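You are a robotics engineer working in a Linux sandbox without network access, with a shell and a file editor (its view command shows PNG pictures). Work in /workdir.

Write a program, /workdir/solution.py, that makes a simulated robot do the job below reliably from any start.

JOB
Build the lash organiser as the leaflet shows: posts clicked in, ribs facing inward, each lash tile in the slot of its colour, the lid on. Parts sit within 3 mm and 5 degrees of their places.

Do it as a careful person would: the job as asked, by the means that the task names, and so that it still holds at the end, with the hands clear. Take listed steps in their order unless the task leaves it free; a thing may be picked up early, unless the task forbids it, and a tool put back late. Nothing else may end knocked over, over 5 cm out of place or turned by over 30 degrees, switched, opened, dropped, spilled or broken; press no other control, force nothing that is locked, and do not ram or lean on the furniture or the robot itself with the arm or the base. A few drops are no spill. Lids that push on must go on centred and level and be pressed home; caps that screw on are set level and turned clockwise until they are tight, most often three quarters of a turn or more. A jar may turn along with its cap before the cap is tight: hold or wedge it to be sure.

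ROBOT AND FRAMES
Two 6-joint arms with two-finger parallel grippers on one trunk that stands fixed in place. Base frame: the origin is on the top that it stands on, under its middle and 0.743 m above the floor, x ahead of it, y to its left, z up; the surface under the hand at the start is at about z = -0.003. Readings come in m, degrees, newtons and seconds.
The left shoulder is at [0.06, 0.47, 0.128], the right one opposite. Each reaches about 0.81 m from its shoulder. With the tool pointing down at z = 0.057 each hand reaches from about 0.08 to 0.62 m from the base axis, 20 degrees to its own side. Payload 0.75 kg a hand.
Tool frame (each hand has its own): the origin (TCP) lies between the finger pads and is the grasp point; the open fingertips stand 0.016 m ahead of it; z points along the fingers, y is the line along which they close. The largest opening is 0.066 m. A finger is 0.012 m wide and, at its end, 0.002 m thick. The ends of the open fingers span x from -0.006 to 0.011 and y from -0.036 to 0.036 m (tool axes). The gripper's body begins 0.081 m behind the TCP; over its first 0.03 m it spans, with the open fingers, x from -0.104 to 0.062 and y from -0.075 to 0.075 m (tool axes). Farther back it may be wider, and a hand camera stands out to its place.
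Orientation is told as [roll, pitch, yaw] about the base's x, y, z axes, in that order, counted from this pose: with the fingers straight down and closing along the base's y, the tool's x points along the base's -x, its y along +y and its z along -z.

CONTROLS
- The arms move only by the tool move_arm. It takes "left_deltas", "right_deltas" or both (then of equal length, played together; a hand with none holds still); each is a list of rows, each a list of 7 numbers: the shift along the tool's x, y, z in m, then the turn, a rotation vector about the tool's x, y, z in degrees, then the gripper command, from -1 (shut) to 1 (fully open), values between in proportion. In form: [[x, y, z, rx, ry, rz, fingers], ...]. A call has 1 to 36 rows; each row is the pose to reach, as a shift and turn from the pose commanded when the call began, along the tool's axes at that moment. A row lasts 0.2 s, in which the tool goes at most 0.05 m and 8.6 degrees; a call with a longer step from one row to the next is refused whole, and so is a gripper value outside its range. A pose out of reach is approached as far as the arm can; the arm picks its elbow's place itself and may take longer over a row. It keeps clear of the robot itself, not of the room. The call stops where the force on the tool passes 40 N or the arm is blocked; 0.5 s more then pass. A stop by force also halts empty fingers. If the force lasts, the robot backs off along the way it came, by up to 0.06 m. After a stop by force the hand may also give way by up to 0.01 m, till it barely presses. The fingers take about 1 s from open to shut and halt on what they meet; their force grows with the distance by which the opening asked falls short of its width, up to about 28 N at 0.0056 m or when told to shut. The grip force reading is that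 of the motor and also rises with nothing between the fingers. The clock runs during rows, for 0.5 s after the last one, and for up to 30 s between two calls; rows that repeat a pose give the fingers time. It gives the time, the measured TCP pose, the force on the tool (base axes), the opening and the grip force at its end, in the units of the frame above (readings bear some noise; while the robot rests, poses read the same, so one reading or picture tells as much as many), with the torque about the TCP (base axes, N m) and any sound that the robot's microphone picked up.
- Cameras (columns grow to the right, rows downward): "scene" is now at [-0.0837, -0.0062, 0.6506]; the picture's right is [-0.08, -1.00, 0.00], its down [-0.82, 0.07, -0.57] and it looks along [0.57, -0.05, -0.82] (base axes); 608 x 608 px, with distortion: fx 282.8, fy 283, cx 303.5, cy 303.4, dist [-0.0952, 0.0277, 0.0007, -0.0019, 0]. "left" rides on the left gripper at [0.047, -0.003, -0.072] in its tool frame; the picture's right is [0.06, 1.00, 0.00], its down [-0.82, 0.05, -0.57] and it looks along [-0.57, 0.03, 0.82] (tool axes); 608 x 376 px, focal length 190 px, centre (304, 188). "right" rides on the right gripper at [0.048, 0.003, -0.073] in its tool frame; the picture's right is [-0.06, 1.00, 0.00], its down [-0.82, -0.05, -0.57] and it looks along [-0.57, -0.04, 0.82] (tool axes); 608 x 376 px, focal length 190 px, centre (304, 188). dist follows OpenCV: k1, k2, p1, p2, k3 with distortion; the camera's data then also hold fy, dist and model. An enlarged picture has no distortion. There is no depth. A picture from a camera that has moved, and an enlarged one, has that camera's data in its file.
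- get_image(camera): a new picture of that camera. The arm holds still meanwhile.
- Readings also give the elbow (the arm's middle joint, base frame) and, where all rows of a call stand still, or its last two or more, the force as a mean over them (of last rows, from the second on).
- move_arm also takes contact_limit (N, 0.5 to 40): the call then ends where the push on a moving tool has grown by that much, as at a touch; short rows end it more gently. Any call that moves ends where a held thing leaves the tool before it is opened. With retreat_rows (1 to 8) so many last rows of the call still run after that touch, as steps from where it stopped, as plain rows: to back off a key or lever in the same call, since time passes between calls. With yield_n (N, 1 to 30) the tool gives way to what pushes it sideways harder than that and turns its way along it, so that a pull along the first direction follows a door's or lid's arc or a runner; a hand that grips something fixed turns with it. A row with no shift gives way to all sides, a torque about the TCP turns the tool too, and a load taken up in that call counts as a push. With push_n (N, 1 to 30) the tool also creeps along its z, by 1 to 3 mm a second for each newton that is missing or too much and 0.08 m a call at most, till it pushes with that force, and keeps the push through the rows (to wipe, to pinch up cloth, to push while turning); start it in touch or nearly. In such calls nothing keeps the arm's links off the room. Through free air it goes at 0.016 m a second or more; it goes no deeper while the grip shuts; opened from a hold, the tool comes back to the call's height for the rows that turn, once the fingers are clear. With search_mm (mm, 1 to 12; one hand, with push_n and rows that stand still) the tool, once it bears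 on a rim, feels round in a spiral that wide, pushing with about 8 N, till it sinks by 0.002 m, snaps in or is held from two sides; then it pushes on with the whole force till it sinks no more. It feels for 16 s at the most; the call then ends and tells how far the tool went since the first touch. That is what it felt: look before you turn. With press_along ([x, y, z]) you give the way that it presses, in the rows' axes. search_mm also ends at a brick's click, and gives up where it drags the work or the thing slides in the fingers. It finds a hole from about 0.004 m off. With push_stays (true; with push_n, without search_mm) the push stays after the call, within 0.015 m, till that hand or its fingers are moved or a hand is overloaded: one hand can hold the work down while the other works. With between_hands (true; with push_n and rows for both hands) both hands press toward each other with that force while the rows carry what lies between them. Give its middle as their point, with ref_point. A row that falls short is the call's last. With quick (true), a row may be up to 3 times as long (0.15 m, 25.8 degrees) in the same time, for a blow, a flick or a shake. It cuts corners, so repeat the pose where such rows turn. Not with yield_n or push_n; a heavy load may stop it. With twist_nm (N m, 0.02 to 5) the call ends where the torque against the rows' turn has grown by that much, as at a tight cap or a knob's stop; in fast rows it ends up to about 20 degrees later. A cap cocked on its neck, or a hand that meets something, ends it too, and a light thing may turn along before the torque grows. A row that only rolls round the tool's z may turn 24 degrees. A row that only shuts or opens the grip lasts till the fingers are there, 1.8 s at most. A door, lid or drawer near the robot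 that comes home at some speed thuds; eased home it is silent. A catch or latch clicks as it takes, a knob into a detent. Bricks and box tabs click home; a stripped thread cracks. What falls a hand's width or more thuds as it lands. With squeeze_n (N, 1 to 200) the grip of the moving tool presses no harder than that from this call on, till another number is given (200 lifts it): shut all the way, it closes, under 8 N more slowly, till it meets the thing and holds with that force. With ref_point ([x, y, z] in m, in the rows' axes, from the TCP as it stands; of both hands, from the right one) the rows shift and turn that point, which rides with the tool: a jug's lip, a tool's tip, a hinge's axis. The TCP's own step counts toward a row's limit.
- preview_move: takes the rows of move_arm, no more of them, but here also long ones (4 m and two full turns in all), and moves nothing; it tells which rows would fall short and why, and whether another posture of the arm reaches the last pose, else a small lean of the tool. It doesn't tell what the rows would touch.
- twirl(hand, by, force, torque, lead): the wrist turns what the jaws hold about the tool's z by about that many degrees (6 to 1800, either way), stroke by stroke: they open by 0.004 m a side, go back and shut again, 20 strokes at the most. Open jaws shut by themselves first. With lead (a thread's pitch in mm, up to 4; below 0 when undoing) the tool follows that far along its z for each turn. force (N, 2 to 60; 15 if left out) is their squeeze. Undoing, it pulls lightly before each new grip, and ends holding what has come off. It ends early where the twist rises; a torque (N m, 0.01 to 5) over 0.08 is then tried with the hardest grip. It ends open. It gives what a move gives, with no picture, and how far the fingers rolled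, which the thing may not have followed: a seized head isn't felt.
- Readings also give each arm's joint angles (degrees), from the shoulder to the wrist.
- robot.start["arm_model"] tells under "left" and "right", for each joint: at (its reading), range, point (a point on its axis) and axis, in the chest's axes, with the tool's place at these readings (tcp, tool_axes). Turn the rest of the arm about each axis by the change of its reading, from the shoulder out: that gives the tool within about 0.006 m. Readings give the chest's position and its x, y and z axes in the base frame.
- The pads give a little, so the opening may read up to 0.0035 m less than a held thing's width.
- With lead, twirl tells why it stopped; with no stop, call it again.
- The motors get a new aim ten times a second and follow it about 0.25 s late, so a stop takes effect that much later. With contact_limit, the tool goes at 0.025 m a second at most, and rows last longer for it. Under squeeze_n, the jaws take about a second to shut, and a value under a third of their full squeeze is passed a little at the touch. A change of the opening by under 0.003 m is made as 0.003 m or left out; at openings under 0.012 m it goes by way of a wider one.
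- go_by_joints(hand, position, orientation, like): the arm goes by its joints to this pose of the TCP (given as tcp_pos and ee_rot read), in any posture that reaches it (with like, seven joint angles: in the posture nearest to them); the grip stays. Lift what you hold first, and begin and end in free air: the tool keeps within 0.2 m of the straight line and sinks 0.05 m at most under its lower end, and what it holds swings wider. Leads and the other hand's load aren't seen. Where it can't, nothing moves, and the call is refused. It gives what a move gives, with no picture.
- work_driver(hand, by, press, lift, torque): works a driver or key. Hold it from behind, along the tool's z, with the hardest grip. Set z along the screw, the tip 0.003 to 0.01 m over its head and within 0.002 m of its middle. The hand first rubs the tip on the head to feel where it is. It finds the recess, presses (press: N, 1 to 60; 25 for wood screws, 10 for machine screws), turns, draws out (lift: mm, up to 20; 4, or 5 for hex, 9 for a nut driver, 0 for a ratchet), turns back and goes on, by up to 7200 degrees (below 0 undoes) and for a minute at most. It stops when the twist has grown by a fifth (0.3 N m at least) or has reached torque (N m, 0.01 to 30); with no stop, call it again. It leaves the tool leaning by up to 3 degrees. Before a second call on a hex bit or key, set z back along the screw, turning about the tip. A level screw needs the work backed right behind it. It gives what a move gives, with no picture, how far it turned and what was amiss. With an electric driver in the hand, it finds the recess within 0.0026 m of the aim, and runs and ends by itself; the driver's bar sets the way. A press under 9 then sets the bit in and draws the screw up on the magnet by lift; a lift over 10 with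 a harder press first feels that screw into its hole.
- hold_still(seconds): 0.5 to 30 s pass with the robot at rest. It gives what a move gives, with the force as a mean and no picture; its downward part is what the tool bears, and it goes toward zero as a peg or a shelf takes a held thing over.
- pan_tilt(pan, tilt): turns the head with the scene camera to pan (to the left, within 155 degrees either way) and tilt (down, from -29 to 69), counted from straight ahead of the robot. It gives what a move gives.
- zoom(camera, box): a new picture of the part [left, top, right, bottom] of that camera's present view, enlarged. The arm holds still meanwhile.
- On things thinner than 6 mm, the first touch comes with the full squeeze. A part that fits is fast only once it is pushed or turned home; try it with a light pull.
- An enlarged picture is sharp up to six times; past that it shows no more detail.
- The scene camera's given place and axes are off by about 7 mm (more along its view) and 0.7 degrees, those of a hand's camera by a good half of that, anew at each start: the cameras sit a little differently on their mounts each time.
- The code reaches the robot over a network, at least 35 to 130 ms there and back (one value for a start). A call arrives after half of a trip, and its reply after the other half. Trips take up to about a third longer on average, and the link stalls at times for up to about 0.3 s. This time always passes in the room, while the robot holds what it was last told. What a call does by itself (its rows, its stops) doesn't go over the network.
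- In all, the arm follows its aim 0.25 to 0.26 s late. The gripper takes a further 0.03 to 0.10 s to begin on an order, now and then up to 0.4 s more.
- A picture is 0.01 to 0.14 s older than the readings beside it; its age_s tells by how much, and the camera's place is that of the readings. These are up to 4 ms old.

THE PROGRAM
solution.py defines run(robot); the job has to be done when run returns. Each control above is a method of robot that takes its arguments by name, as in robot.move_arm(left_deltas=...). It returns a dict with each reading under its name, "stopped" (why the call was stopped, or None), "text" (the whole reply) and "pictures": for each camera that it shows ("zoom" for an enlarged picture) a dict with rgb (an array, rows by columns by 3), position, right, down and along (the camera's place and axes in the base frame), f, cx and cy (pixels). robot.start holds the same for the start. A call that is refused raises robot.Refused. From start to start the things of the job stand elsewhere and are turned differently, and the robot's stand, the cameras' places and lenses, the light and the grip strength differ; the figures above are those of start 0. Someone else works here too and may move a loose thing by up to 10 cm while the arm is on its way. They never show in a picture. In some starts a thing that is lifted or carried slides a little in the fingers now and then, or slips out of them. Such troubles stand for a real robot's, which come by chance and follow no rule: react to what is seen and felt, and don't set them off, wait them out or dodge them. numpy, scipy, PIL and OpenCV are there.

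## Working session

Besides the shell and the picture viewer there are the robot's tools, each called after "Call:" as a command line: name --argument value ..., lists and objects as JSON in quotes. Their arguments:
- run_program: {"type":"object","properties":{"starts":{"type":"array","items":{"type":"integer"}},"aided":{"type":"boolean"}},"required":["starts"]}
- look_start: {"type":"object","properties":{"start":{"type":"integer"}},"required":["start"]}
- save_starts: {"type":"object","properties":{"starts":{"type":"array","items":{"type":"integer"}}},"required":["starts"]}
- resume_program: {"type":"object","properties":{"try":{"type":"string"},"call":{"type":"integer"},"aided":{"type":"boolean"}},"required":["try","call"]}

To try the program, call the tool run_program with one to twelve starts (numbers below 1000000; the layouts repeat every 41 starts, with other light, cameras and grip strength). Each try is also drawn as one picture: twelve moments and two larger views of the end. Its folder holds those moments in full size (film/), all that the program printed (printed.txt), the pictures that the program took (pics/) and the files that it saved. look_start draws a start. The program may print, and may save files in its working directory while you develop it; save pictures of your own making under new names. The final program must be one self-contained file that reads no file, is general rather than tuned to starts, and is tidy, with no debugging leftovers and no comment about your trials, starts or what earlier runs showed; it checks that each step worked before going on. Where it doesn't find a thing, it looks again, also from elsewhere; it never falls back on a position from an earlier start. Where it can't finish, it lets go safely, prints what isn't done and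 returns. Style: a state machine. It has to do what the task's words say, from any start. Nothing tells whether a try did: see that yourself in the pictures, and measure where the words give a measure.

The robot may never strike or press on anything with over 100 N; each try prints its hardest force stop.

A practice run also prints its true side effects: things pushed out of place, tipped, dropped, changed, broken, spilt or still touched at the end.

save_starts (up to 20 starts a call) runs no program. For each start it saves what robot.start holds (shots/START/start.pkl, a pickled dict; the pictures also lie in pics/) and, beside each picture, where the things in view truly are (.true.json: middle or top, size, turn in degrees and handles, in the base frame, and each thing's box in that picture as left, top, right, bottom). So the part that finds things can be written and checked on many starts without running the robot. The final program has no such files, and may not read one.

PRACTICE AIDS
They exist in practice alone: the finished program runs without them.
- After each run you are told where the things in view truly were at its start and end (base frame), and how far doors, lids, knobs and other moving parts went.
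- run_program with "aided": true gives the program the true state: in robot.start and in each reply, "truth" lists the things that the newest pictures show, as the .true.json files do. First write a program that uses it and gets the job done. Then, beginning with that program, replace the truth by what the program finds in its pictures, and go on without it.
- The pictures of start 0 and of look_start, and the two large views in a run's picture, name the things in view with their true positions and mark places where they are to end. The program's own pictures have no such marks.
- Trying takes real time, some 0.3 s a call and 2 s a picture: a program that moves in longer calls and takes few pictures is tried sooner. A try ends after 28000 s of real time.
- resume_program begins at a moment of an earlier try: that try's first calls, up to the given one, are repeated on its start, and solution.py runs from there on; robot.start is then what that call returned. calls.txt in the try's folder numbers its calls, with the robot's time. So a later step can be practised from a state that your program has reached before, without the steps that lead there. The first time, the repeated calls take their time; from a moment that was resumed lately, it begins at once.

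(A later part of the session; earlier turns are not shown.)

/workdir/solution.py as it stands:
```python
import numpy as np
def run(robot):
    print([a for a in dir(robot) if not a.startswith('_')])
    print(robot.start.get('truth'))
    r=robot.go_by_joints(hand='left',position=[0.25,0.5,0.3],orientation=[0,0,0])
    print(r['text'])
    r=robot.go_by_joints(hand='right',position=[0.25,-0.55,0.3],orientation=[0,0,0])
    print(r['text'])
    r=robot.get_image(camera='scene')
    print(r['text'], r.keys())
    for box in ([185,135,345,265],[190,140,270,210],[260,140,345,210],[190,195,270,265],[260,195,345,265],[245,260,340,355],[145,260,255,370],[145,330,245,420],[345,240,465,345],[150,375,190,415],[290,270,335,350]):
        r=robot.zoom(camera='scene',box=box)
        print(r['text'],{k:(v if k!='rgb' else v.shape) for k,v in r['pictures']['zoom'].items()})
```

Call:
run_program --starts '[0]' --aided true

```text
start 0: the program ran to its end; ended at 5 s after 14 calls; force stops 0; side effects: none; picture: runs/002_start0/film.png
truly, at the start (base frame, m): organiser foot middle [0.358, -0.02, 0.01], turned -12.0 degrees; ribbed side panel middle [0.366, -0.345, 0.024], turned -87.0 degrees; end panel middle [0.283, -0.408, 0.024], turned -87.0 degrees; ribbed side panel middle [0.322, -0.347, 0.024], turned -87.0 degrees; end panel middle [0.277, -0.292, 0.024], turned -87.0 degrees; white lash tile middle [0.399, 0.238, 0.035], turned 3.0 degrees; yellow lash tile middle [0.404, 0.166, 0.035], turned 3.0 degrees; orange lash tile middle [0.395, 0.31, 0.035], turned 3.0 degrees; red lash tile middle [0.405, 0.142, 0.035], turned 3.0 degrees; pink lash tile middle [0.398, 0.262, 0.035], turned 3.0 degrees; purple lash tile middle [0.394,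 0.334, 0.035], turned 3.0 degrees; blue lash tile middle [0.402, 0.19, 0.035], turned 3.0 degrees; teal lash tile middle [0.397, 0.286, 0.035], turned 3.0 degrees; green lash tile middle [0.401, 0.214, 0.035], turned 3.0 degrees; organiser lid middle [0.456, -0.339, 0.021], turned -87.0 degrees; corner post middle [0.127, 0.304, 0.006], turned 44.0 degrees
truly, at the end (base frame, m): organiser foot middle [0.358, -0.02, 0.01], turned -12.0 degrees; ribbed side panel middle [0.366, -0.345, 0.024], turned -87.0 degrees; end panel middle [0.283, -0.408, 0.024], turned -87.0 degrees; ribbed side panel middle [0.322, -0.347, 0.024], turned -87.0 degrees; end panel middle [0.277, -0.292, 0.024], turned -87.0 degrees; white lash tile middle [0.399, 0.238, 0.035], turned 3.0 degrees; yellow lash tile middle [0.404, 0.166, 0.035], turned 3.0 degrees; orange lash tile middle [0.395, 0.31, 0.035], turned 3.0 degrees; red lash tile middle [0.405, 0.142, 0.035], turned 3.0 degrees; pink lash tile middle [0.398, 0.262, 0.035], turned 3.0 degrees; purple lash tile middle [0.394, 0.334, 0.035], turned 3.0 degrees; blue lash tile middle [0.402, 0.19, 0.035], turned 3.0 degrees; teal lash tile middle [0.397, 0.286, 0.035], turned 3.0 degrees; green lash tile middle [0.401, 0.214, 0.035], turned 3.0 degrees; organiser lid middle [0.456, -0.339, 0.021], turned -87.0 degrees; corner post middle [0.127, 0.304, 0.006], turned 44.0 degrees
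1214.1, 'age_s': 0.076, 'rgb': (608, 608, 3)}
7.33 times; it has an f, cx and cy of its own {'position': array([-0.0837, -0.0062,  0.6506]), 'right': array([-0.0804, -0.9968,  0.    ]), 'down': array([-0.8188,  0.0661, -0.5703]), 'along': array([ 0.5685, -0.0459, -0.8214]), 'f': 2073.2, 'cx': 853.8, 'cy': 853.2, 'age_s': 0.079, 'rgb': (608, 608, 3)}
7.04 times; it has an f, cx and cy of its own {'position': array([-0.0837, -0.0062,  0.6506]), 'right': array([-0.0804, -0.9968,  0.    ]), 'down': array([-0.8188,  0.0661, -0.5703]), 'along': array([ 0.5685, -0.0459, -0.8214]), 'f': 1990.3, 'cx': 310.1, 'cy': 826.9, 'age_s': 0.092, 'rgb': (608, 608, 3)}
6.36 times; it has an f, cx and cy of its own {'position': array([-0.0837, -0.0062,  0.6506]), 'right': array([-0.0804, -0.9968,  0.    ]), 'down': array([-0.8188,  0.0661, -0.5703]), 'along': array([ 0.5685, -0.0459, -0.8214]), 'f': 1798.6, 'cx': 374.3, 'cy': 277.7, 'age_s': 0.072, 'rgb': (608, 608, 3)}
5.30 times; it has an f, cx and cy of its own {'position': array([-0.0837, -0.0062,  0.6506]), 'right': array([-0.0804, -0.9968,  0.    ]), 'down': array([-0.8188,  0.0661, -0.5703]), 'along': array([ 0.5685, -0.0459, -0.8214]), 'f': 1498.9, 'cx': 865.4, 'cy': 240.5, 'age_s': 0.085, 'rgb': (608, 608, 3)}
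5.73 times; it has an f, cx and cy of its own {'position': array([-0.0837, -0.0062,  0.6506]), 'right': array([-0.0804, -0.9968,  0.    ]), 'down': array([-0.8188,  0.0661, -0.5703]), 'along': array([ 0.5685, -0.0459, -0.8214]), 'f': 1621.5, 'cx': 944.4, 'cy': -119.9, 'age_s': 0.098, 'rgb': (608, 608, 3)}
4.81 times; it has an f, cx and cy of its own {'position': array([-0.0837, -0.0062,  0.6506]), 'right': array([-0.0804, -0.9968,  0.    ]), 'down': array([-0.8188,  0.0661, -0.5703]), 'along': array([ 0.5685, -0.0459, -0.8214]), 'f': 1361.3, 'cx': -200.3, 'cy': 359.1, 'age_s': 0.098, 'rgb': (608, 608, 3)}
13.93 times; it has an f, cx and cy of its own {'position': array([-0.0837, -0.0062,  0.6506]), 'right': array([-0.0804, -0.9968,  0.    ]), 'down': array([-0.8188,  0.0661, -0.5703]), 'along': array([ 0.5685, -0.0459, -0.8214]), 'f': 3940.2, 'cx': 2217.3, 'cy': -1009.5, 'age_s': 0.088, 'rgb': (608, 608, 3)}
7.58 times; it has an f, cx and cy of its own {'position': array([-0.0837, -0.0062,  0.6506]), 'right': array([-0.0804, -0.9968,  0.    ]), 'down': array([-0.8188,  0.0661, -0.5703]), 'along': array([ 0.5685, -0.0459, -0.8214]), 'f': 2144.1, 'cx': 235.1, 'cy': 253.6, 'age_s': 0.091, 'rgb': (608, 608, 3)}
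```

View /workdir/v/m0.jpg

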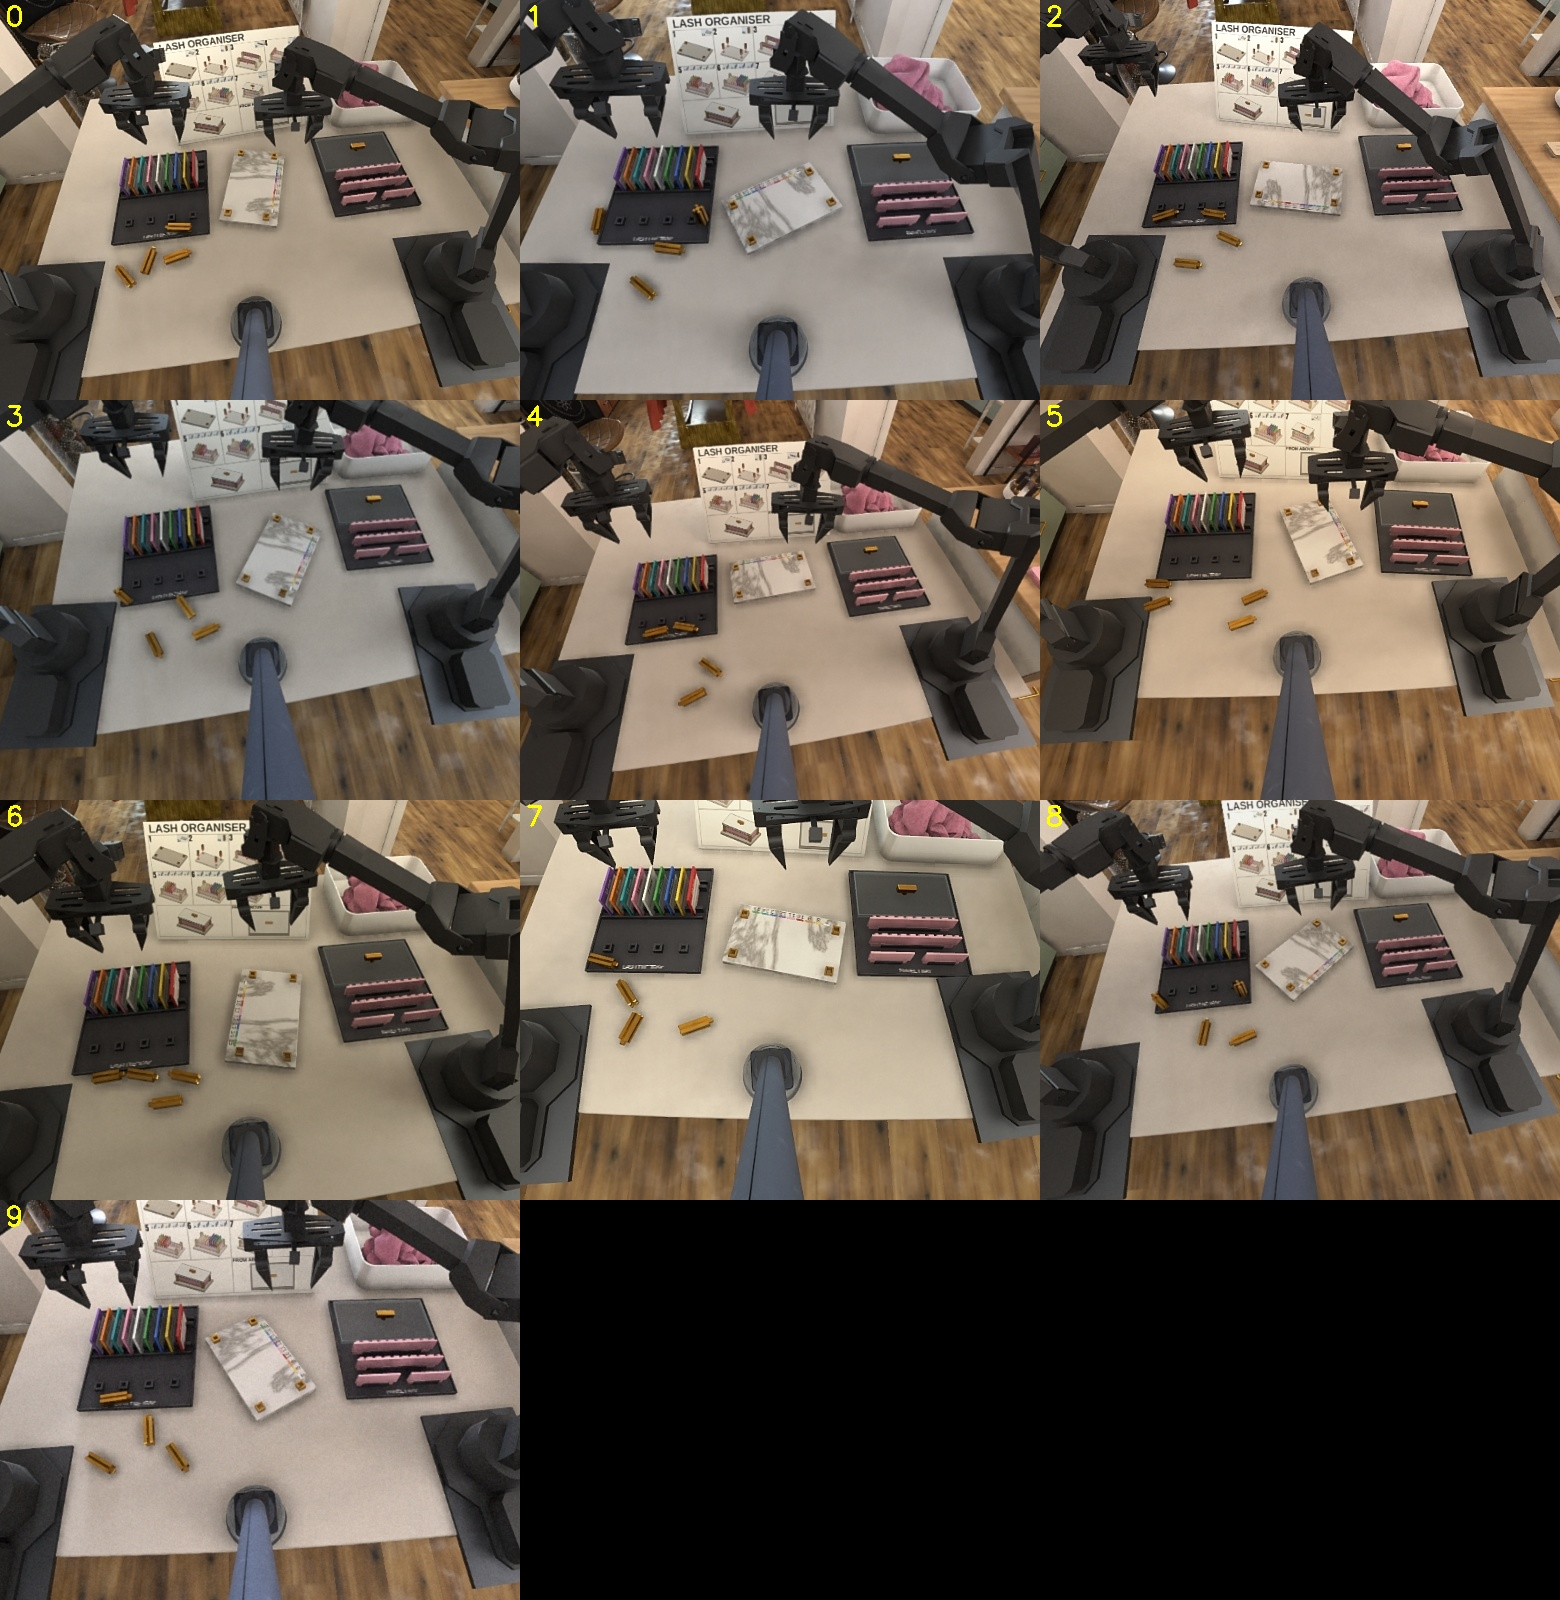

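```bash
cd /workdir; ls runs/002_start0 runs/002_start0/*/; head -c 7000 runs/002_start0/printed.txt | cut -c1-900; cat runs/002_start0/calls.txt
```

```text
runs/002_start0:
calls.txt
film
film.png
pics
printed.txt
solution.py

runs/002_start0/film/:
00_0s.png
01_0s.png
02_0s.png
03_4s.png
04_4s.png
05_4s.png
06_4s.png
07_4s.png
08_4s.png
09_5s.png
10_5s.png
11_5s.png

runs/002_start0/pics/:
000_left.json
000_left.png
000_right.json
000_right.png
000_scene.json
000_scene.png
003_scene.json
003_scene.png
004_zoom.json
004_zoom.png
005_zoom.json
005_zoom.png
006_zoom.json
006_zoom.png
007_zoom.json
007_zoom.png
008_zoom.json
008_zoom.png
009_zoom.json
009_zoom.png
010_zoom.json
010_zoom.png
011_zoom.json
011_zoom.png
012_zoom.json
012_zoom.png
013_zoom.json
013_zoom.png
014_zoom.json
014_zoom.png
['Refused', 'start']
[{'name': 'organiser foot', 'centre': [0.358, -0.02, 0.01], 'size': [0.244, 0.15, 0.026], 'yaw': -12.0, 'tilt': 0, 'foot_top_z': [-0.003, 0.023]}, {'name': 'ribbed side panel', 'centre': [0.366, -0.345, 0.024], 'size': [0.195, 0.009, 0.042], 'yaw': -87.0, 'tilt': 0, 'foot_top_z': [0.003, 0.045]}, {'name': 'end panel', 'centre': [0.283, -0.408, 0.024], 'size': [0.091, 0.004, 0.042], 'yaw': -87.0, 'tilt': 0, 'foot_top_z': [0.003, 0.045]}, {'name': 'ribbed side panel', 'centre': [0.322, -0.347, 0.024], 'size': [0.195, 0.009, 0.042], 'yaw': -87.0, 'tilt': 0, 'foot_top_z': [0.003, 0.045]}, {'name': 'end panel', 'centre': [0.277, -0.292, 0.024], 'size': [0.091, 0.004, 0.042], 'yaw': -87.0, 'tilt': 0, 'foot_top_z': [0.003, 0.045]}, {'name': 'white lash tile', 'centre': [0.399, 0.238, 0.035], 'size': [0.094, 0.005, 0.064], 'yaw': 3.0, 'tilt': 0, 'foot_top_z': [0.003, 0.067]}, {'name': 'yellow la
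time: 1.9
left_tcp_pos: [0.2515, 0.499, 0.2979]
left_ee_rot: [0.0, 0.5, -0.2]
left_force: [5.0, -0.7, 4.7]
left_torque: [0.07, -0.04, 0.14]
left_opening: 0.0661
left_grip_force: 0.1
left_joint angles: [-8.6, -29.1, 0.0, 103.9, -0.1, 105.7, -8.8]
left_elbow: [-0.033, 0.4559, 0.419]
right_tcp_pos: [0.3355, -0.1049, 0.2096]
right_ee_rot: [-1.1, 0.8, 0.6]
right_force: [-1.7, -4.0, -1.8]
right_torque: [0.14, 0.04, 0.09]
right_opening: 0.0661
right_grip_force: 0.0
right_joint angles: [53.0, 21.0, 0.0, 64.7, 0.0, 95.7, 52.3]
right_elbow: [0.1579, -0.3403, 0.3869]
chest position: [-0.0001, -0.0002, 0.128]
chest axes: [[1.0, 0.0001, 0.0], [-0.0001, 1.0, 0.0], [0.0, 0.0, 1.0]]
head pan, tilt: [-4.6, 55.2]
time: 4.2
left_tcp_pos: [0.2511, 0.4994, 0.2975]
left_ee_rot: [0.0, 0.6, -0.1]
left_force: [5.1, -1.8, 5.7]
left_torque: [0.05, -0.03, 0.09]
left_opening: 0.0661
left_grip_force: 0.0
left_joint angles: [-8.7, -29.1, 0.0, 104.0, -0.1, 105.7, -8.9]
left_elbow: [-0.033, 0.4559, 0.419]
right_tcp_pos: [0.2524, -0.5493, 0.2976]
right_ee_rot: [0.4, 0.6, 0.3]
right_force: [6.2, -0.6, 4.8]
right_torque: [0.01, -0.07, -0.13]
right_opening: 0.0661
right_grip_force: 0.1
right_joint angles: [-22.5, -26.4, 0.0, 102.1, 0.1, 105.0, -22.8]
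right_elbow: [-0.0139, -0.439, 0.423]
chest position: [-0.0001, -0.0002, 0.128]
chest axes: [[1.0, -0.0001, 0.0], [0.0001, 1.0, 0.0], [0.0, 0.0, 1.0]]
head pan, tilt: [-4.6, 55.2]
taken dict_keys(['stopped', 'text', 'taken', 'truth', 'pictures'])
3.64 times; it has an f, cx and cy of its own {'position': array([-0.0838, -0.0062,  0.6506]), 'right': array([-0.0805, -0.9968,  0.    ]), 'down': array([-0.8188,  0.0661, -0.5703]), 'along': array([ 0.5684, -0.0459, -0.8214]), 'f': 1029.4, 'cx': 450.4, 'cy': 694.9, 'age_s': 0.096, 'rgb': (608, 608, 3)}
7.20 times; it has an f, cx and cy of its own {'position': array([-0.0838, -0.0062,  0.6506]), 'right': array([-0.0804, -0.9968,  0.    ]), 'down': array([-0.8188,  0.0661, -0.5703]), 'along': array([ 0.5685, -0.0459, -0.8214]), 'f': 2036.2, 'cx': 851.3, 'cy': 1258.3, 'age_s': 0.086, 'rgb': (608, 608, 3)}
6.91 times; it has an f, cx and cy of its own {'position': array([-0.0838, -0.0062,  0.6506]), 'right': array([-0.0804, -0.9968,  0.    ]), 'down': array([-0.8188,  0.0661, -0.5703]), 'along': array([ 0.5685, -0.0459, -0.8214]), 'f': 1954.2, 'cx': 309.4, 'cy': 1214.1, 'age_s': 0.076, 'rgb': (608, 608, 3)}
7.33 times; it has an f, cx and cy of its own {'position': array([-0.0837, -0.0062,  0.6506]), 'right': array([-0.0804, -0.9968,  0.    ]), 'down': array([-0.8188,  0.0661, -0.5703]), 'along': array([ 0.5685, -0.0459, -0.8214]), 'f': 2073.2, 'cx': 853.8, 'cy': 853.2, 'age_s': 0.079, 'rgb': (608, 608, 3)}
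7.04 times; it has an f, cx and cy of its own {'position': array([-0.0837, -0.0062,  0.6506]), 'right': array([-0.0804, -0.9968,  0.    ]), 'down': array([-0.8188,  0.0661, -0.5703]), 'along': array([ 0.5685, -0.0459, -0.8214]), 'f': 1990.3, 'cx': 310.1, 'cy': 826.9, 'age_s': 0.092, 'rgb': (608, 608, 3)}
6.36 times; it has an f, cx and cy of its own {'position': array([-0.0837, -0.0062,  0.6506]), 'right': array([-0.0804, -0.9968,  0.    ]), 'down': array([-0.8188,  0.0661, -0.5703]), 'along': array([ 0.5685, -0.0459, -0.8214]), 'f': 1798.6, 'cx': 374.3, 'cy': 277.7, 'age_s': 0.072, 'rgb': (608, 608, 3)}
5.30 times; it has an f, cx and cy of its own {'position': array([-0.0837, -0.0062,  0.6506]), 'right': array([-0.0804, -0.9968,  0.    ]), 'down': array([-0.8188,  0.0661, -0.5703]), 'along': array([ 0.5685, -0.0459, -0.8214]), 'f': 1498.9, 'cx': 865.4, 'cy': 240.5, 'age_s': 0.085, 'rgb': (608, 608, 3)}
5.73 times; it has an f, cx and cy of its own {'position': array([-0.0837, -0.0062,  0.6506]), 'right': array([-0.0804, -0.9968,  0.    ]), 'down': array([-0.8188,  0.0661, -0.5703]), 'along': array([ 0.5685, -0.0459, -0.8214]), 'f': 1621.5, 'cx': 944.4, 'cy': -119.9, 'age_s': 0.098, 'rgb': (608, 608, 3)}
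4.81 times; it has an f, cx and cy of its own {'position': array([-0.0837, -0.0062,  0.6506]), 'right': array([-0.0804, -0.9968,  0.    ]), 'down': array([-0.8188,  0.0661, -0.5703]), 'along': array([ 0.5685, -0.0459, -0.8214]), 'f': 1361.3, 'cx': -200.3, 'cy': 359.1, 'age_s': 0.098, 'rgb': (608, 608, 3)}
13.93 times; it has an f, cx and cy of its own {'position': array([-0.0837, -0.0062,  0.6506]), 'right': array([-0.0804, -0.9968,  0.    ]), 'down': array([-0.8188,  0.0661, -0.5703]), 'along': array([ 0.5685, -0.0459, -0.8214]), 'f': 3940.2, 'cx': 2217.3, 'cy': -1009.5, 'age_s': 0.088, 'rgb': (608, 608, 3)}
7.58 times; it has an f, cx and cy of its own {'position': array([-0.0837, -0.0062,  0.6506]),
1 1.9 s go_by_joints
2 4.2 s go_by_joints
3 4.2 s get_image
4 4.3 s zoom
5 4.4 s zoom
6 4.5 s zoom
7 4.6 s zoom
8 4.6 s zoom
9 4.7 s zoom
10 4.8 s zoom
11 4.9 s zoom
12 5.0 s zoom
13 5.1 s zoom
14 5.1 s zoom
```

```bash
cd /workdir; cat > mont.py <<'E'
import sys,cv2,numpy as np,os
# usage: mont.py out cols scale files...
out,cols,sc=sys.argv[1],int(sys.argv[2]),float(sys.argv[3])
ims=[]
for f in sys.argv[4:]:
    im=cv2.imread(f); im=cv2.resize(im,None,fx=sc,fy=sc,interpolation=cv2.INTER_AREA if sc<1 else cv2.INTER_CUBIC)
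    cv2.putText(im,os.path.basename(f)[:-4],(3,14),0,0.45,(0,255,255),1); ims.append(im)
H=max(i.shape[0] for i in ims);W=max(i.shape[1] for i in ims)
rows=[]
for r in range(0,len(ims),cols):
    h=max(i.shape[0] for i in ims[r:r+cols])
    row=np.zeros((h,W*cols,3),np.uint8)
    for k,i in enumerate(ims[r:r+cols]): row[:i.shape[0],k*W:k*W+i.shape[1]]=i
    rows.append(row)
cv2.imwrite('/workdir/v/'+out+'.jpg',np.vstack(rows),[1,92])
E
P=runs/002_start0/pics; python3 mont.py a 2 1 $P/00[5-8]_zoom.png;  python3 mont.py b 3 1 $P/009_zoom.png $P/01[0-4]_zoom.png
```

```text
(no output)
```

View /workdir/v/a.jpg

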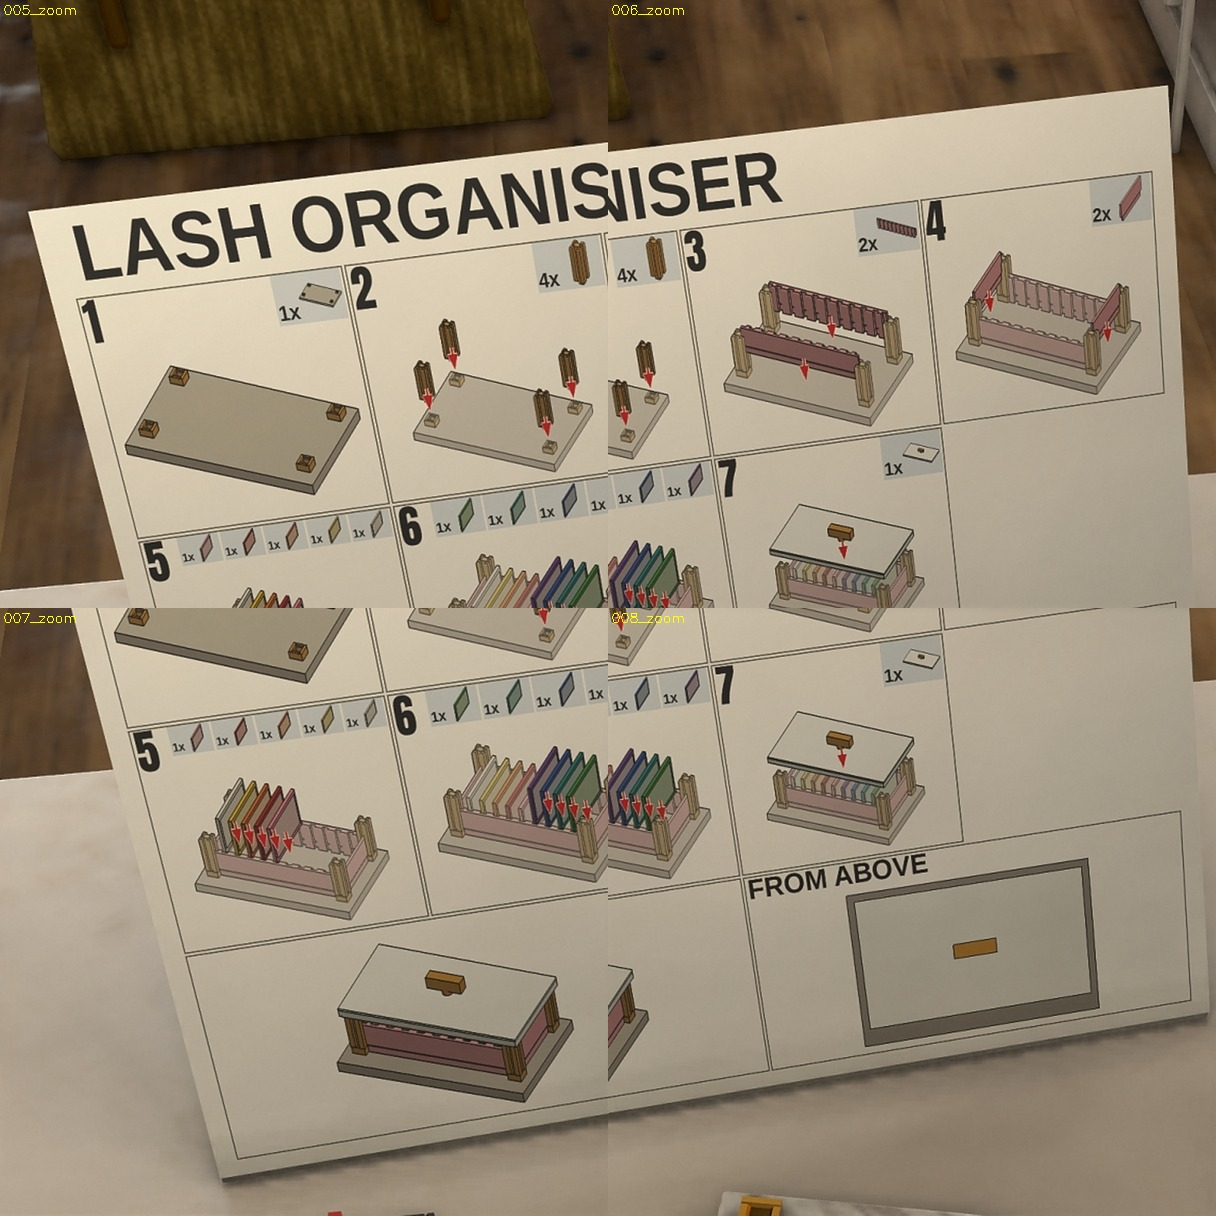

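View /workdir/v/b.jpg

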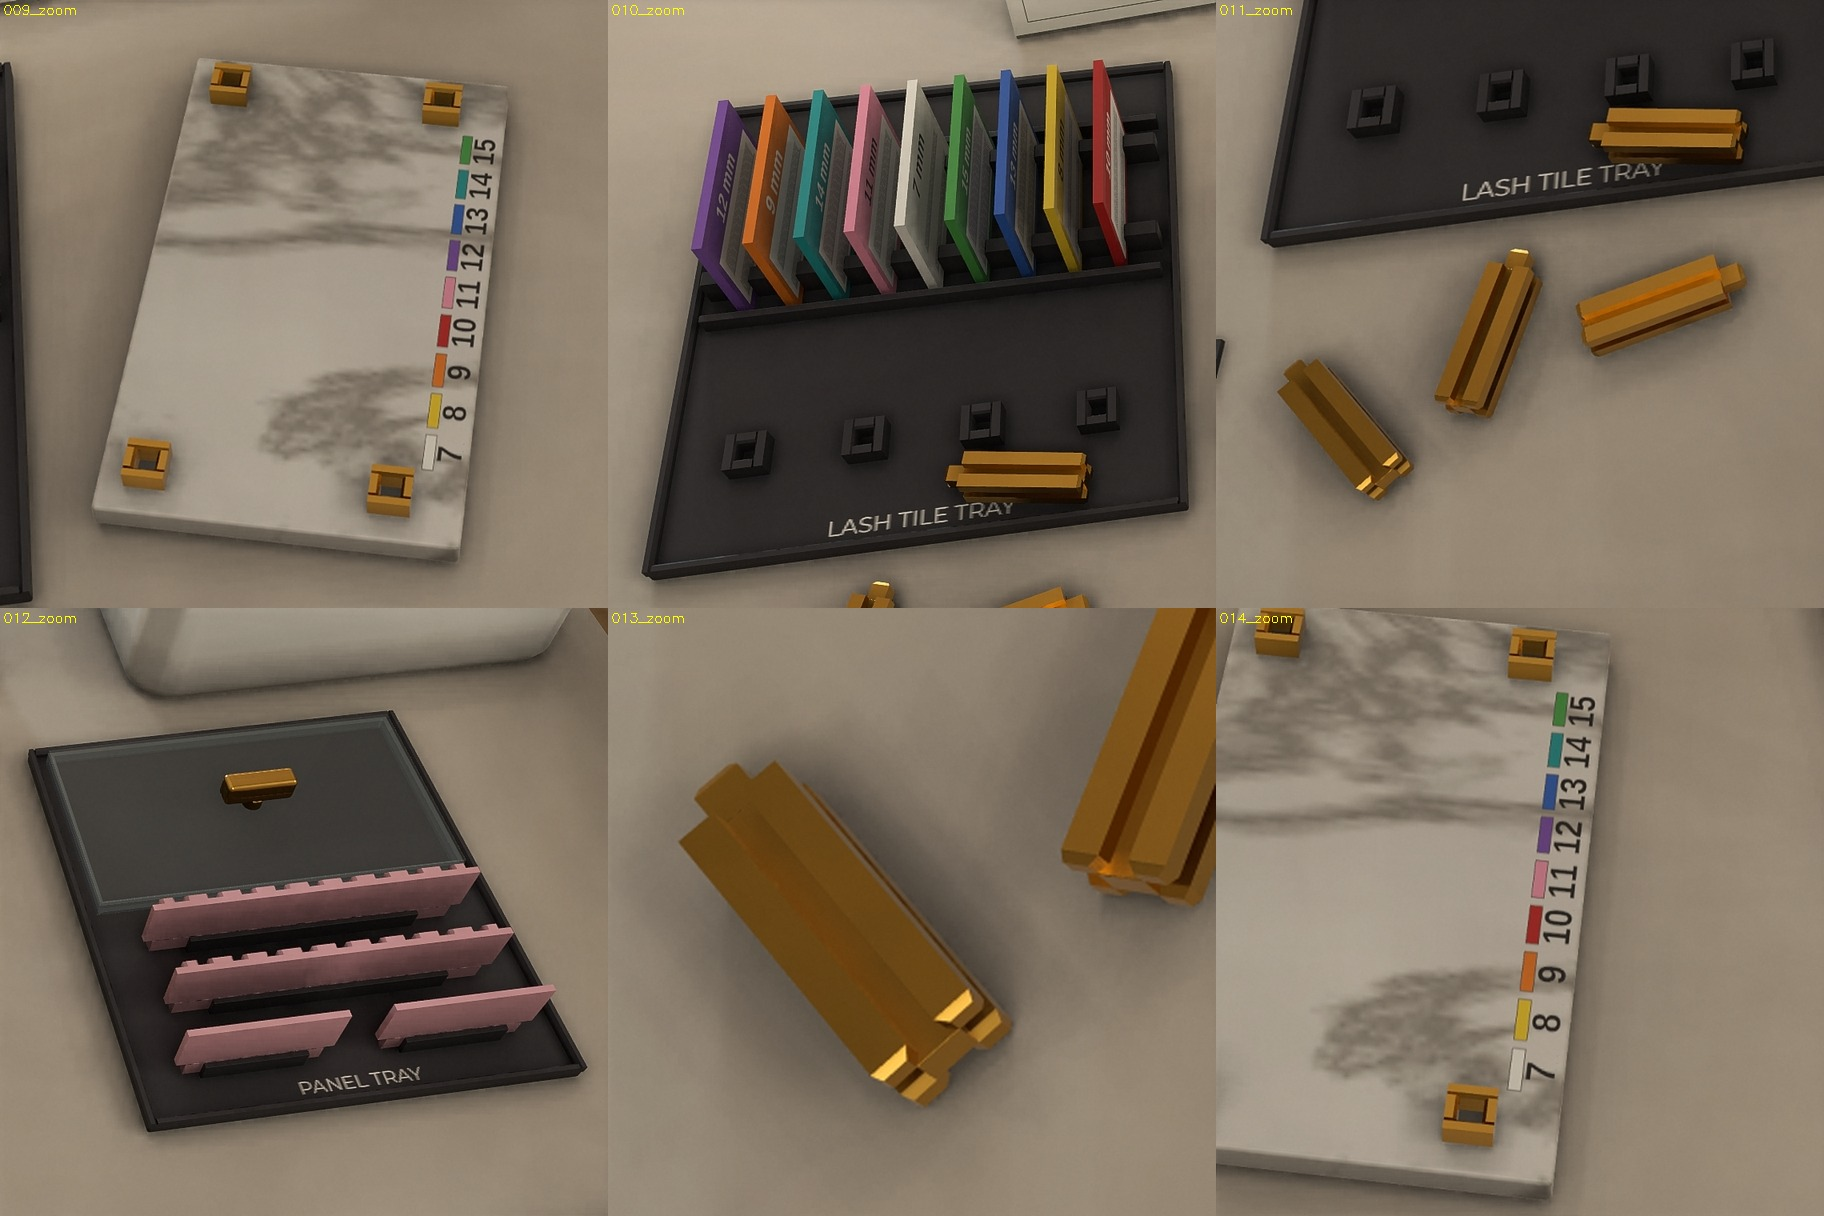

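```bash
cd /workdir; mkdir -p exp; cat > exp/base.py <<'E'
import numpy as np, pickle, time
from scipy.spatial.transform import Rotation as Rot
R0=np.diag([-1.,1,-1])
def pose(R,p):
    T=np.eye(4);T[:3,:3]=R;T[:3,3]=p;return T
def rpy2R(a): return Rot.from_euler('xyz',a,degrees=True).as_matrix()@R0
def R2rpy(R): return Rot.from_matrix(R@R0).as_euler('xyz',degrees=True)
def tcp(r,h): return pose(rpy2R(r[h+'_ee_rot']),r[h+'_tcp_pos'])
class Log:
    def __init__(s,robot): s.r=robot; s.log=[]; s.start=robot.start; s.Refused=robot.Refused
    def __getattr__(s,n):
        def f(**k):
            r=getattr(s.r,n)(**k)
            q={a:b for a,b in r.items() if a!='pictures'}
            q['pictures']={c:{a:b for a,b in p.items() if a!='rgb'} for c,p in r.get('pictures',{}).items()}
            s.log.append((n,k,q)); pickle.dump(s.log,open('log.pkl','wb'))
            return r
        return f
def show(r,h,tag=''):
    print(tag,r['time'],r[h+'_tcp_pos'],r[h+'_ee_rot'],r[h+'_force'],r[h+'_opening'],r[h+'_grip_force'],r[h+'_joint angles'],r['stopped'],[ (k,r[k]) for k in r if 'sound' in k or 'heard' in k])
E
cat exp/base.py - > solution.py <<'E'
def run(robot):
    robot=Log(robot)
    robot.go_by_joints(hand='right',position=[0.25,-0.55,0.3],orientation=[0,0,0])
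    r=robot.go_by_joints(hand='left',position=[0.35,-0.02,0.15],orientation=[0,0,0]); show(r,'left')
    robot.get_image(camera='left')
    robot.get_image(camera='scene')
    for ax in range(6):
        for sgn in (1,-1):
            for k in range(6):
                row=[0]*6+[1]; row[ax]=sgn*(0.001 if ax<3 else 0.4)
                r=robot.move_arm(left_deltas=[row]); show(r,'left',f'{ax} {sgn}')
    print(r['text'],r.keys(),r['pictures'].keys())
    for k in range(3):
        r=robot.hold_still(seconds=1); show(r,'left','hold')
    for g in (1,0,-0.7,-1):
        r=robot.move_arm(left_deltas=[[0]*6+[g]]); show(r,'left',f'g {g}')
        robot.get_image(camera='left')
        robot.zoom(camera='scene',box=[240,180,350,290])
    robot.zoom(camera='left',box=[244,110,364,230])
    r=robot.move_arm(left_deltas=[[0]*6+[1]])
    r=robot.go_by_joints(hand='left',position=[0.35,-0.02,0.15],orientation=[0,0,-90]); show(r,'left')
    robot.get_image(camera='left')
    robot.zoom(camera='scene',box=[220,140,370,290])
E
```

```text
(no output)
```

Call:
run_program --starts '[0]' --aided true

```text
start 0: the program crashed; ended at 2 s after 2 calls; force stops 0; side effects: none; picture: runs/003_start0/film.png
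truly, at the start (base frame, m): organiser foot middle [0.358, -0.02, 0.01], turned -12.0 degrees; ribbed side panel middle [0.366, -0.345, 0.024], turned -87.0 degrees; end panel middle [0.283, -0.408, 0.024], turned -87.0 degrees; ribbed side panel middle [0.322, -0.347, 0.024], turned -87.0 degrees; end panel middle [0.277, -0.292, 0.024], turned -87.0 degrees; white lash tile middle [0.399, 0.238, 0.035], turned 3.0 degrees; yellow lash tile middle [0.404, 0.166, 0.035], turned 3.0 degrees; orange lash tile middle [0.395, 0.31, 0.035], turned 3.0 degrees; red lash tile middle [0.405, 0.142, 0.035], turned 3.0 degrees; pink lash tile middle [0.398, 0.262, 0.035], turned 3.0 degrees; purple lash tile middle [0.394, 0.334, 0.035], turned 3.0 degrees; blue lash tile middle [0.402, 0.19, 0.035], turned 3.0 degrees; teal lash tile middle [0.397, 0.286, 0.035], turned 3.0 degrees; green lash tile middle [0.401, 0.214, 0.035], turned 3.0 degrees; organiser lid middle [0.456, -0.339, 0.021], turned -87.0 degrees; corner post middle [0.127, 0.304, 0.006], turned 44.0 degrees
truly, at the end (base frame, m): organiser foot middle [0.358, -0.02, 0.01], turned -12.0 degrees; ribbed side panel middle [0.366, -0.345, 0.024], turned -87.0 degrees; end panel middle [0.283, -0.408, 0.024], turned -87.0 degrees; ribbed side panel middle [0.322, -0.347, 0.024], turned -87.0 degrees; end panel middle [0.277, -0.292, 0.024], turned -87.0 degrees; white lash tile middle [0.399, 0.238, 0.035], turned 3.0 degrees; yellow lash tile middle [0.404, 0.166, 0.035], turned 3.0 degrees; orange lash tile middle [0.395, 0.31, 0.035], turned 3.0 degrees; red lash tile middle [0.405, 0.142, 0.035], turned 3.0 degrees; pink lash tile middle [0.398, 0.262, 0.035], turned 3.0 degrees; purple lash tile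 middle [0.394, 0.334, 0.035], turned 3.0 degrees; blue lash tile middle [0.402, 0.19, 0.035], turned 3.0 degrees; teal lash tile middle [0.397, 0.286, 0.035], turned 3.0 degrees; green lash tile middle [0.401, 0.214, 0.035], turned 3.0 degrees; organiser lid middle [0.456, -0.339, 0.021], turned -87.0 degrees; corner post middle [0.127, 0.304, 0.006], turned 44.0 degrees
Traceback (most recent call last):
  File "solution.py", line 24, in run
    r=robot.go_by_joints(hand='left',position=[0.35,-0.02,0.15],orientation=[0,0,0]); show(r,'left')
  File "solution.py", line 13, in f
    r=getattr(s.r,n)(**k)
Refused: it found no way there; nothing moved
```

```bash
cd /workdir; D=$(ls -d runs/* | tail -1); cat $D/printed.txt | head -75 | cut -c1-170| sed 's/None \[\]//; s/0.0661 0.. //'; ls $D $D/pics | grep -v json | tr '\n' ' '; python3 mont.py a 3 1 $(ls $D/pics/*.png | tail -n +4)
```

```text
Traceback (most recent call last):
  File "solution.py", line 24, in run
    r=robot.go_by_joints(hand='left',position=[0.35,-0.02,0.15],orientation=[0,0,0]); show(r,'left')
  File "solution.py", line 13, in f
    r=getattr(s.r,n)(**k)
Refused: it found no way there; nothing moved
runs/003_start0: calls.txt film film.png log.pkl pics printed.txt solution.py  runs/003_start0/pics: 000_left.png 000_right.png 000_scene.png Traceback (most recent call last):
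  File "/workdir/mont.py", line 8, in <module>
    H=max(i.shape[0] for i in ims);W=max(i.shape[1] for i in ims)
ValueError: max() iterable argument is empty
```

View /workdir/v/a.jpg

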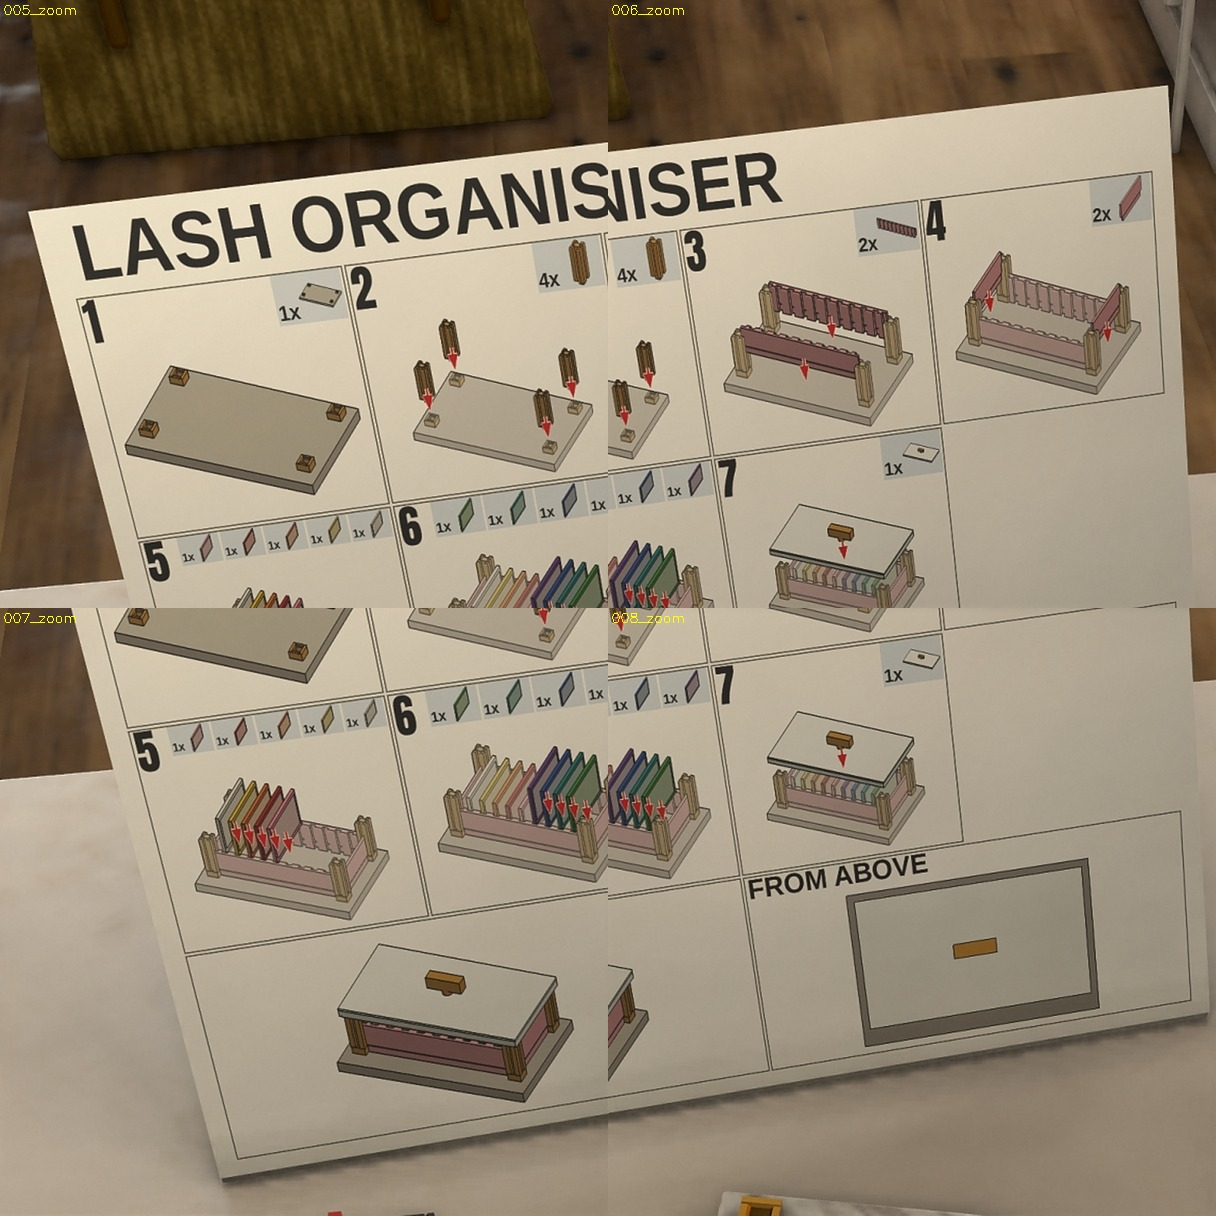

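```bash
cd /workdir; sed -i 's/\[0.35,-0.02,0.15\]/[0.31,0.02,0.15]/g' solution.py; rm v/a.jpg
```

```text
(no output)
```

Call:
run_program --starts '[0]' --aided true

```text
start 0: the program ran to its end; ended at 74 s after 96 calls; force stops 0; side effects: none; picture: runs/004_start0/film.png
truly, at the start (base frame, m): organiser foot middle [0.358, -0.02, 0.01], turned -12.0 degrees; ribbed side panel middle [0.366, -0.345, 0.024], turned -87.0 degrees; end panel middle [0.283, -0.408, 0.024], turned -87.0 degrees; ribbed side panel middle [0.322, -0.347, 0.024], turned -87.0 degrees; end panel middle [0.277, -0.292, 0.024], turned -87.0 degrees; white lash tile middle [0.399, 0.238, 0.035], turned 3.0 degrees; yellow lash tile middle [0.404, 0.166, 0.035], turned 3.0 degrees; orange lash tile middle [0.395, 0.31, 0.035], turned 3.0 degrees; red lash tile middle [0.405, 0.142, 0.035], turned 3.0 degrees; pink lash tile middle [0.398, 0.262, 0.035], turned 3.0 degrees; purple lash tile middle [0.394, 0.334, 0.035], turned 3.0 degrees; blue lash tile middle [0.402, 0.19, 0.035], turned 3.0 degrees; teal lash tile middle [0.397, 0.286, 0.035], turned 3.0 degrees; green lash tile middle [0.401, 0.214, 0.035], turned 3.0 degrees; organiser lid middle [0.456, -0.339, 0.021], turned -87.0 degrees; corner post middle [0.127, 0.304, 0.006], turned 44.0 degrees
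truly, at the end (base frame, m): organiser foot middle [0.358, -0.02, 0.01], turned -12.0 degrees; ribbed side panel middle [0.366, -0.345, 0.024], turned -87.0 degrees; end panel middle [0.283, -0.408, 0.024], turned -87.0 degrees; ribbed side panel middle [0.322, -0.347, 0.024], turned -87.0 degrees; end panel middle [0.277, -0.292, 0.024], turned -87.0 degrees; white lash tile middle [0.399, 0.238, 0.035], turned 3.0 degrees; yellow lash tile middle [0.404, 0.166, 0.035], turned 3.0 degrees; orange lash tile middle [0.395, 0.31, 0.035], turned 3.0 degrees; red lash tile middle [0.405, 0.142, 0.035], turned 3.0 degrees; pink lash tile middle [0.398, 0.262, 0.035], turned 3.0 degrees; purple lash tile middle [0.394, 0.334, 0.035], turned 3.0 degrees; blue lash tile middle [0.402, 0.19, 0.035], turned 3.0 degrees; teal lash tile middle [0.397, 0.286, 0.035], turned 3.0 degrees; green lash tile middle [0.401, 0.214, 0.035], turned 3.0 degrees; organiser lid middle [0.456, -0.339, 0.021], turned -87.0 degrees; corner post middle [0.127, 0.304, 0.006], turned 44.0 degrees
5 -1 59.6 [0.3111, 0.0232, 0.1338] [2.0, 1.0, -0.5] [-1.8, 5.2, -3.8] 0.0661 0.0 [60.7, 34.8, 0.0, 56.5, -0.1, 90.9, 60.1] None []
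5 -1 60.4 [0.3108, 0.0227, 0.1338] [1.8, 1.1, -0.2] [2.4, -2.3, -0.4] 0.0661 0.0 [60.7, 34.8, 0.0, 56.5, 0.1, 90.8, 60.4] None []
time: 60.4
left_tcp_pos: [0.3108, 0.0227, 0.1338]
left_ee_rot: [1.8, 1.1, -0.2]
left_force: [2.4, -2.3, -0.4]
left_torque: [0.09, -0.03, -0.15]
left_opening: 0.0661
left_grip_force: 0.0
left_joint angles: [60.7, 34.8, 0.0, 56.5, 0.1, 90.8, 60.4]
left_elbow: [0.1681, 0.278, 0.3401]
right_tcp_pos: [0.2523, -0.5491, 0.2969]
right_ee_rot: [0.3, 0.8, -0.1]
right_force: [5.2, -0.5, 5.0]
right_torque: [0.01, -0.08, -0.09]
right_opening: 0.0661
right_grip_force: 0.0
right_joint angles: [-22.3, -26.4, 0.0, 102.2, -0.1, 105.0, -22.3]
right_elbow: [-0.0141, -0.4399, 0.4231]
left joints allow a turn about the tool's z of: [230.0, -110.0]
chest position: [-0.0001, -0.0002, 0.128]
chest axes: [[1.0, 0.0, 0.0], [0.0, 1.0, 0.0], [0.0, 0.0, 1.0]]
head pan, tilt: [-4.6, 55.2] dict_keys(['stopped', 'text', 'time', 'left_tcp_pos', 'left_ee_rot', 'left_force', 'left_torque', 'left_opening', 'left_grip_force', 'left_joint angles', 'left_elbow', 'right_tcp_pos', 'right_ee_rot', 'right_force', 'right_torque', 'right_opening', 'right_grip_force', 'right_joint angles', 'right_elbow', "left joints allow a turn about the tool's z of", 'chest position', 'chest axes', 'head pan, tilt', 'truth', 'pictures']) dict_keys([])
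hold 62.0 [0.311, 0.0228, 0.134] [1.8, 1.1, -0.2] [-0.6, 3.1, -3.1] 0.0661 0.0 [60.7, 34.8, 0.0, 56.5, 0.1, 90.8, 60.4] None []
hold 63.5 [0.311, 0.0228, 0.134] [1.8, 1.1, -0.2] [-0.8, 3.3, -3.2] 0.0661 0.0 [60.7, 34.8, 0.0, 56.5, 0.1, 90.8, 60.4] None []
hold 65.1 [0.311, 0.0228, 0.134] [1.8, 1.1, -0.2] [-1.0, 3.6, -3.4] 0.0661 0.1 [60.7, 34.8, 0.0, 56.5, 0.1, 90.8, 60.4] None []
g 1 65.9 [0.311, 0.0228, 0.134] [1.8, 1.1, -0.2] [-1.5, 3.8, -2.7] 0.0661 0.1 [60.7, 34.8, 0.0, 56.5, 0.1, 90.8, 60.4] None []
g 0 67.2 [0.3107, 0.0232, 0.136] [1.9, 1.2, -0.2] [-5.9, 10.7, -4.8] 0.0329 0.1 [60.7, 34.8, 0.0, 56.1, 0.1, 91.3, 60.4] None []
g -0.7 68.5 [0.312, 0.0212, 0.135] [1.3, 0.8, -0.2] [7.1, -11.9, 3.1] 0.0101 0.0 [60.7, 34.8, 0.0, 56.3, 0.0, 90.5, 60.4] None []
g -1 69.7 [0.3119, 0.0214, 0.1346] [1.4, 0.8, -0.2] [7.8, -12.5, 2.6] 0.0 21.9 [60.7, 34.8, 0.0, 56.4, 0.0, 90.5, 60.4] None []
 73.9 [0.3118, 0.0227, 0.1346] [-0.8, 1.7, -89.4] [0.6, -1.5, -1.7] 0.0659 0.0 [60.7, 34.8, 0.0, 56.4, -0.1, 90.8, -28.7] None []
```

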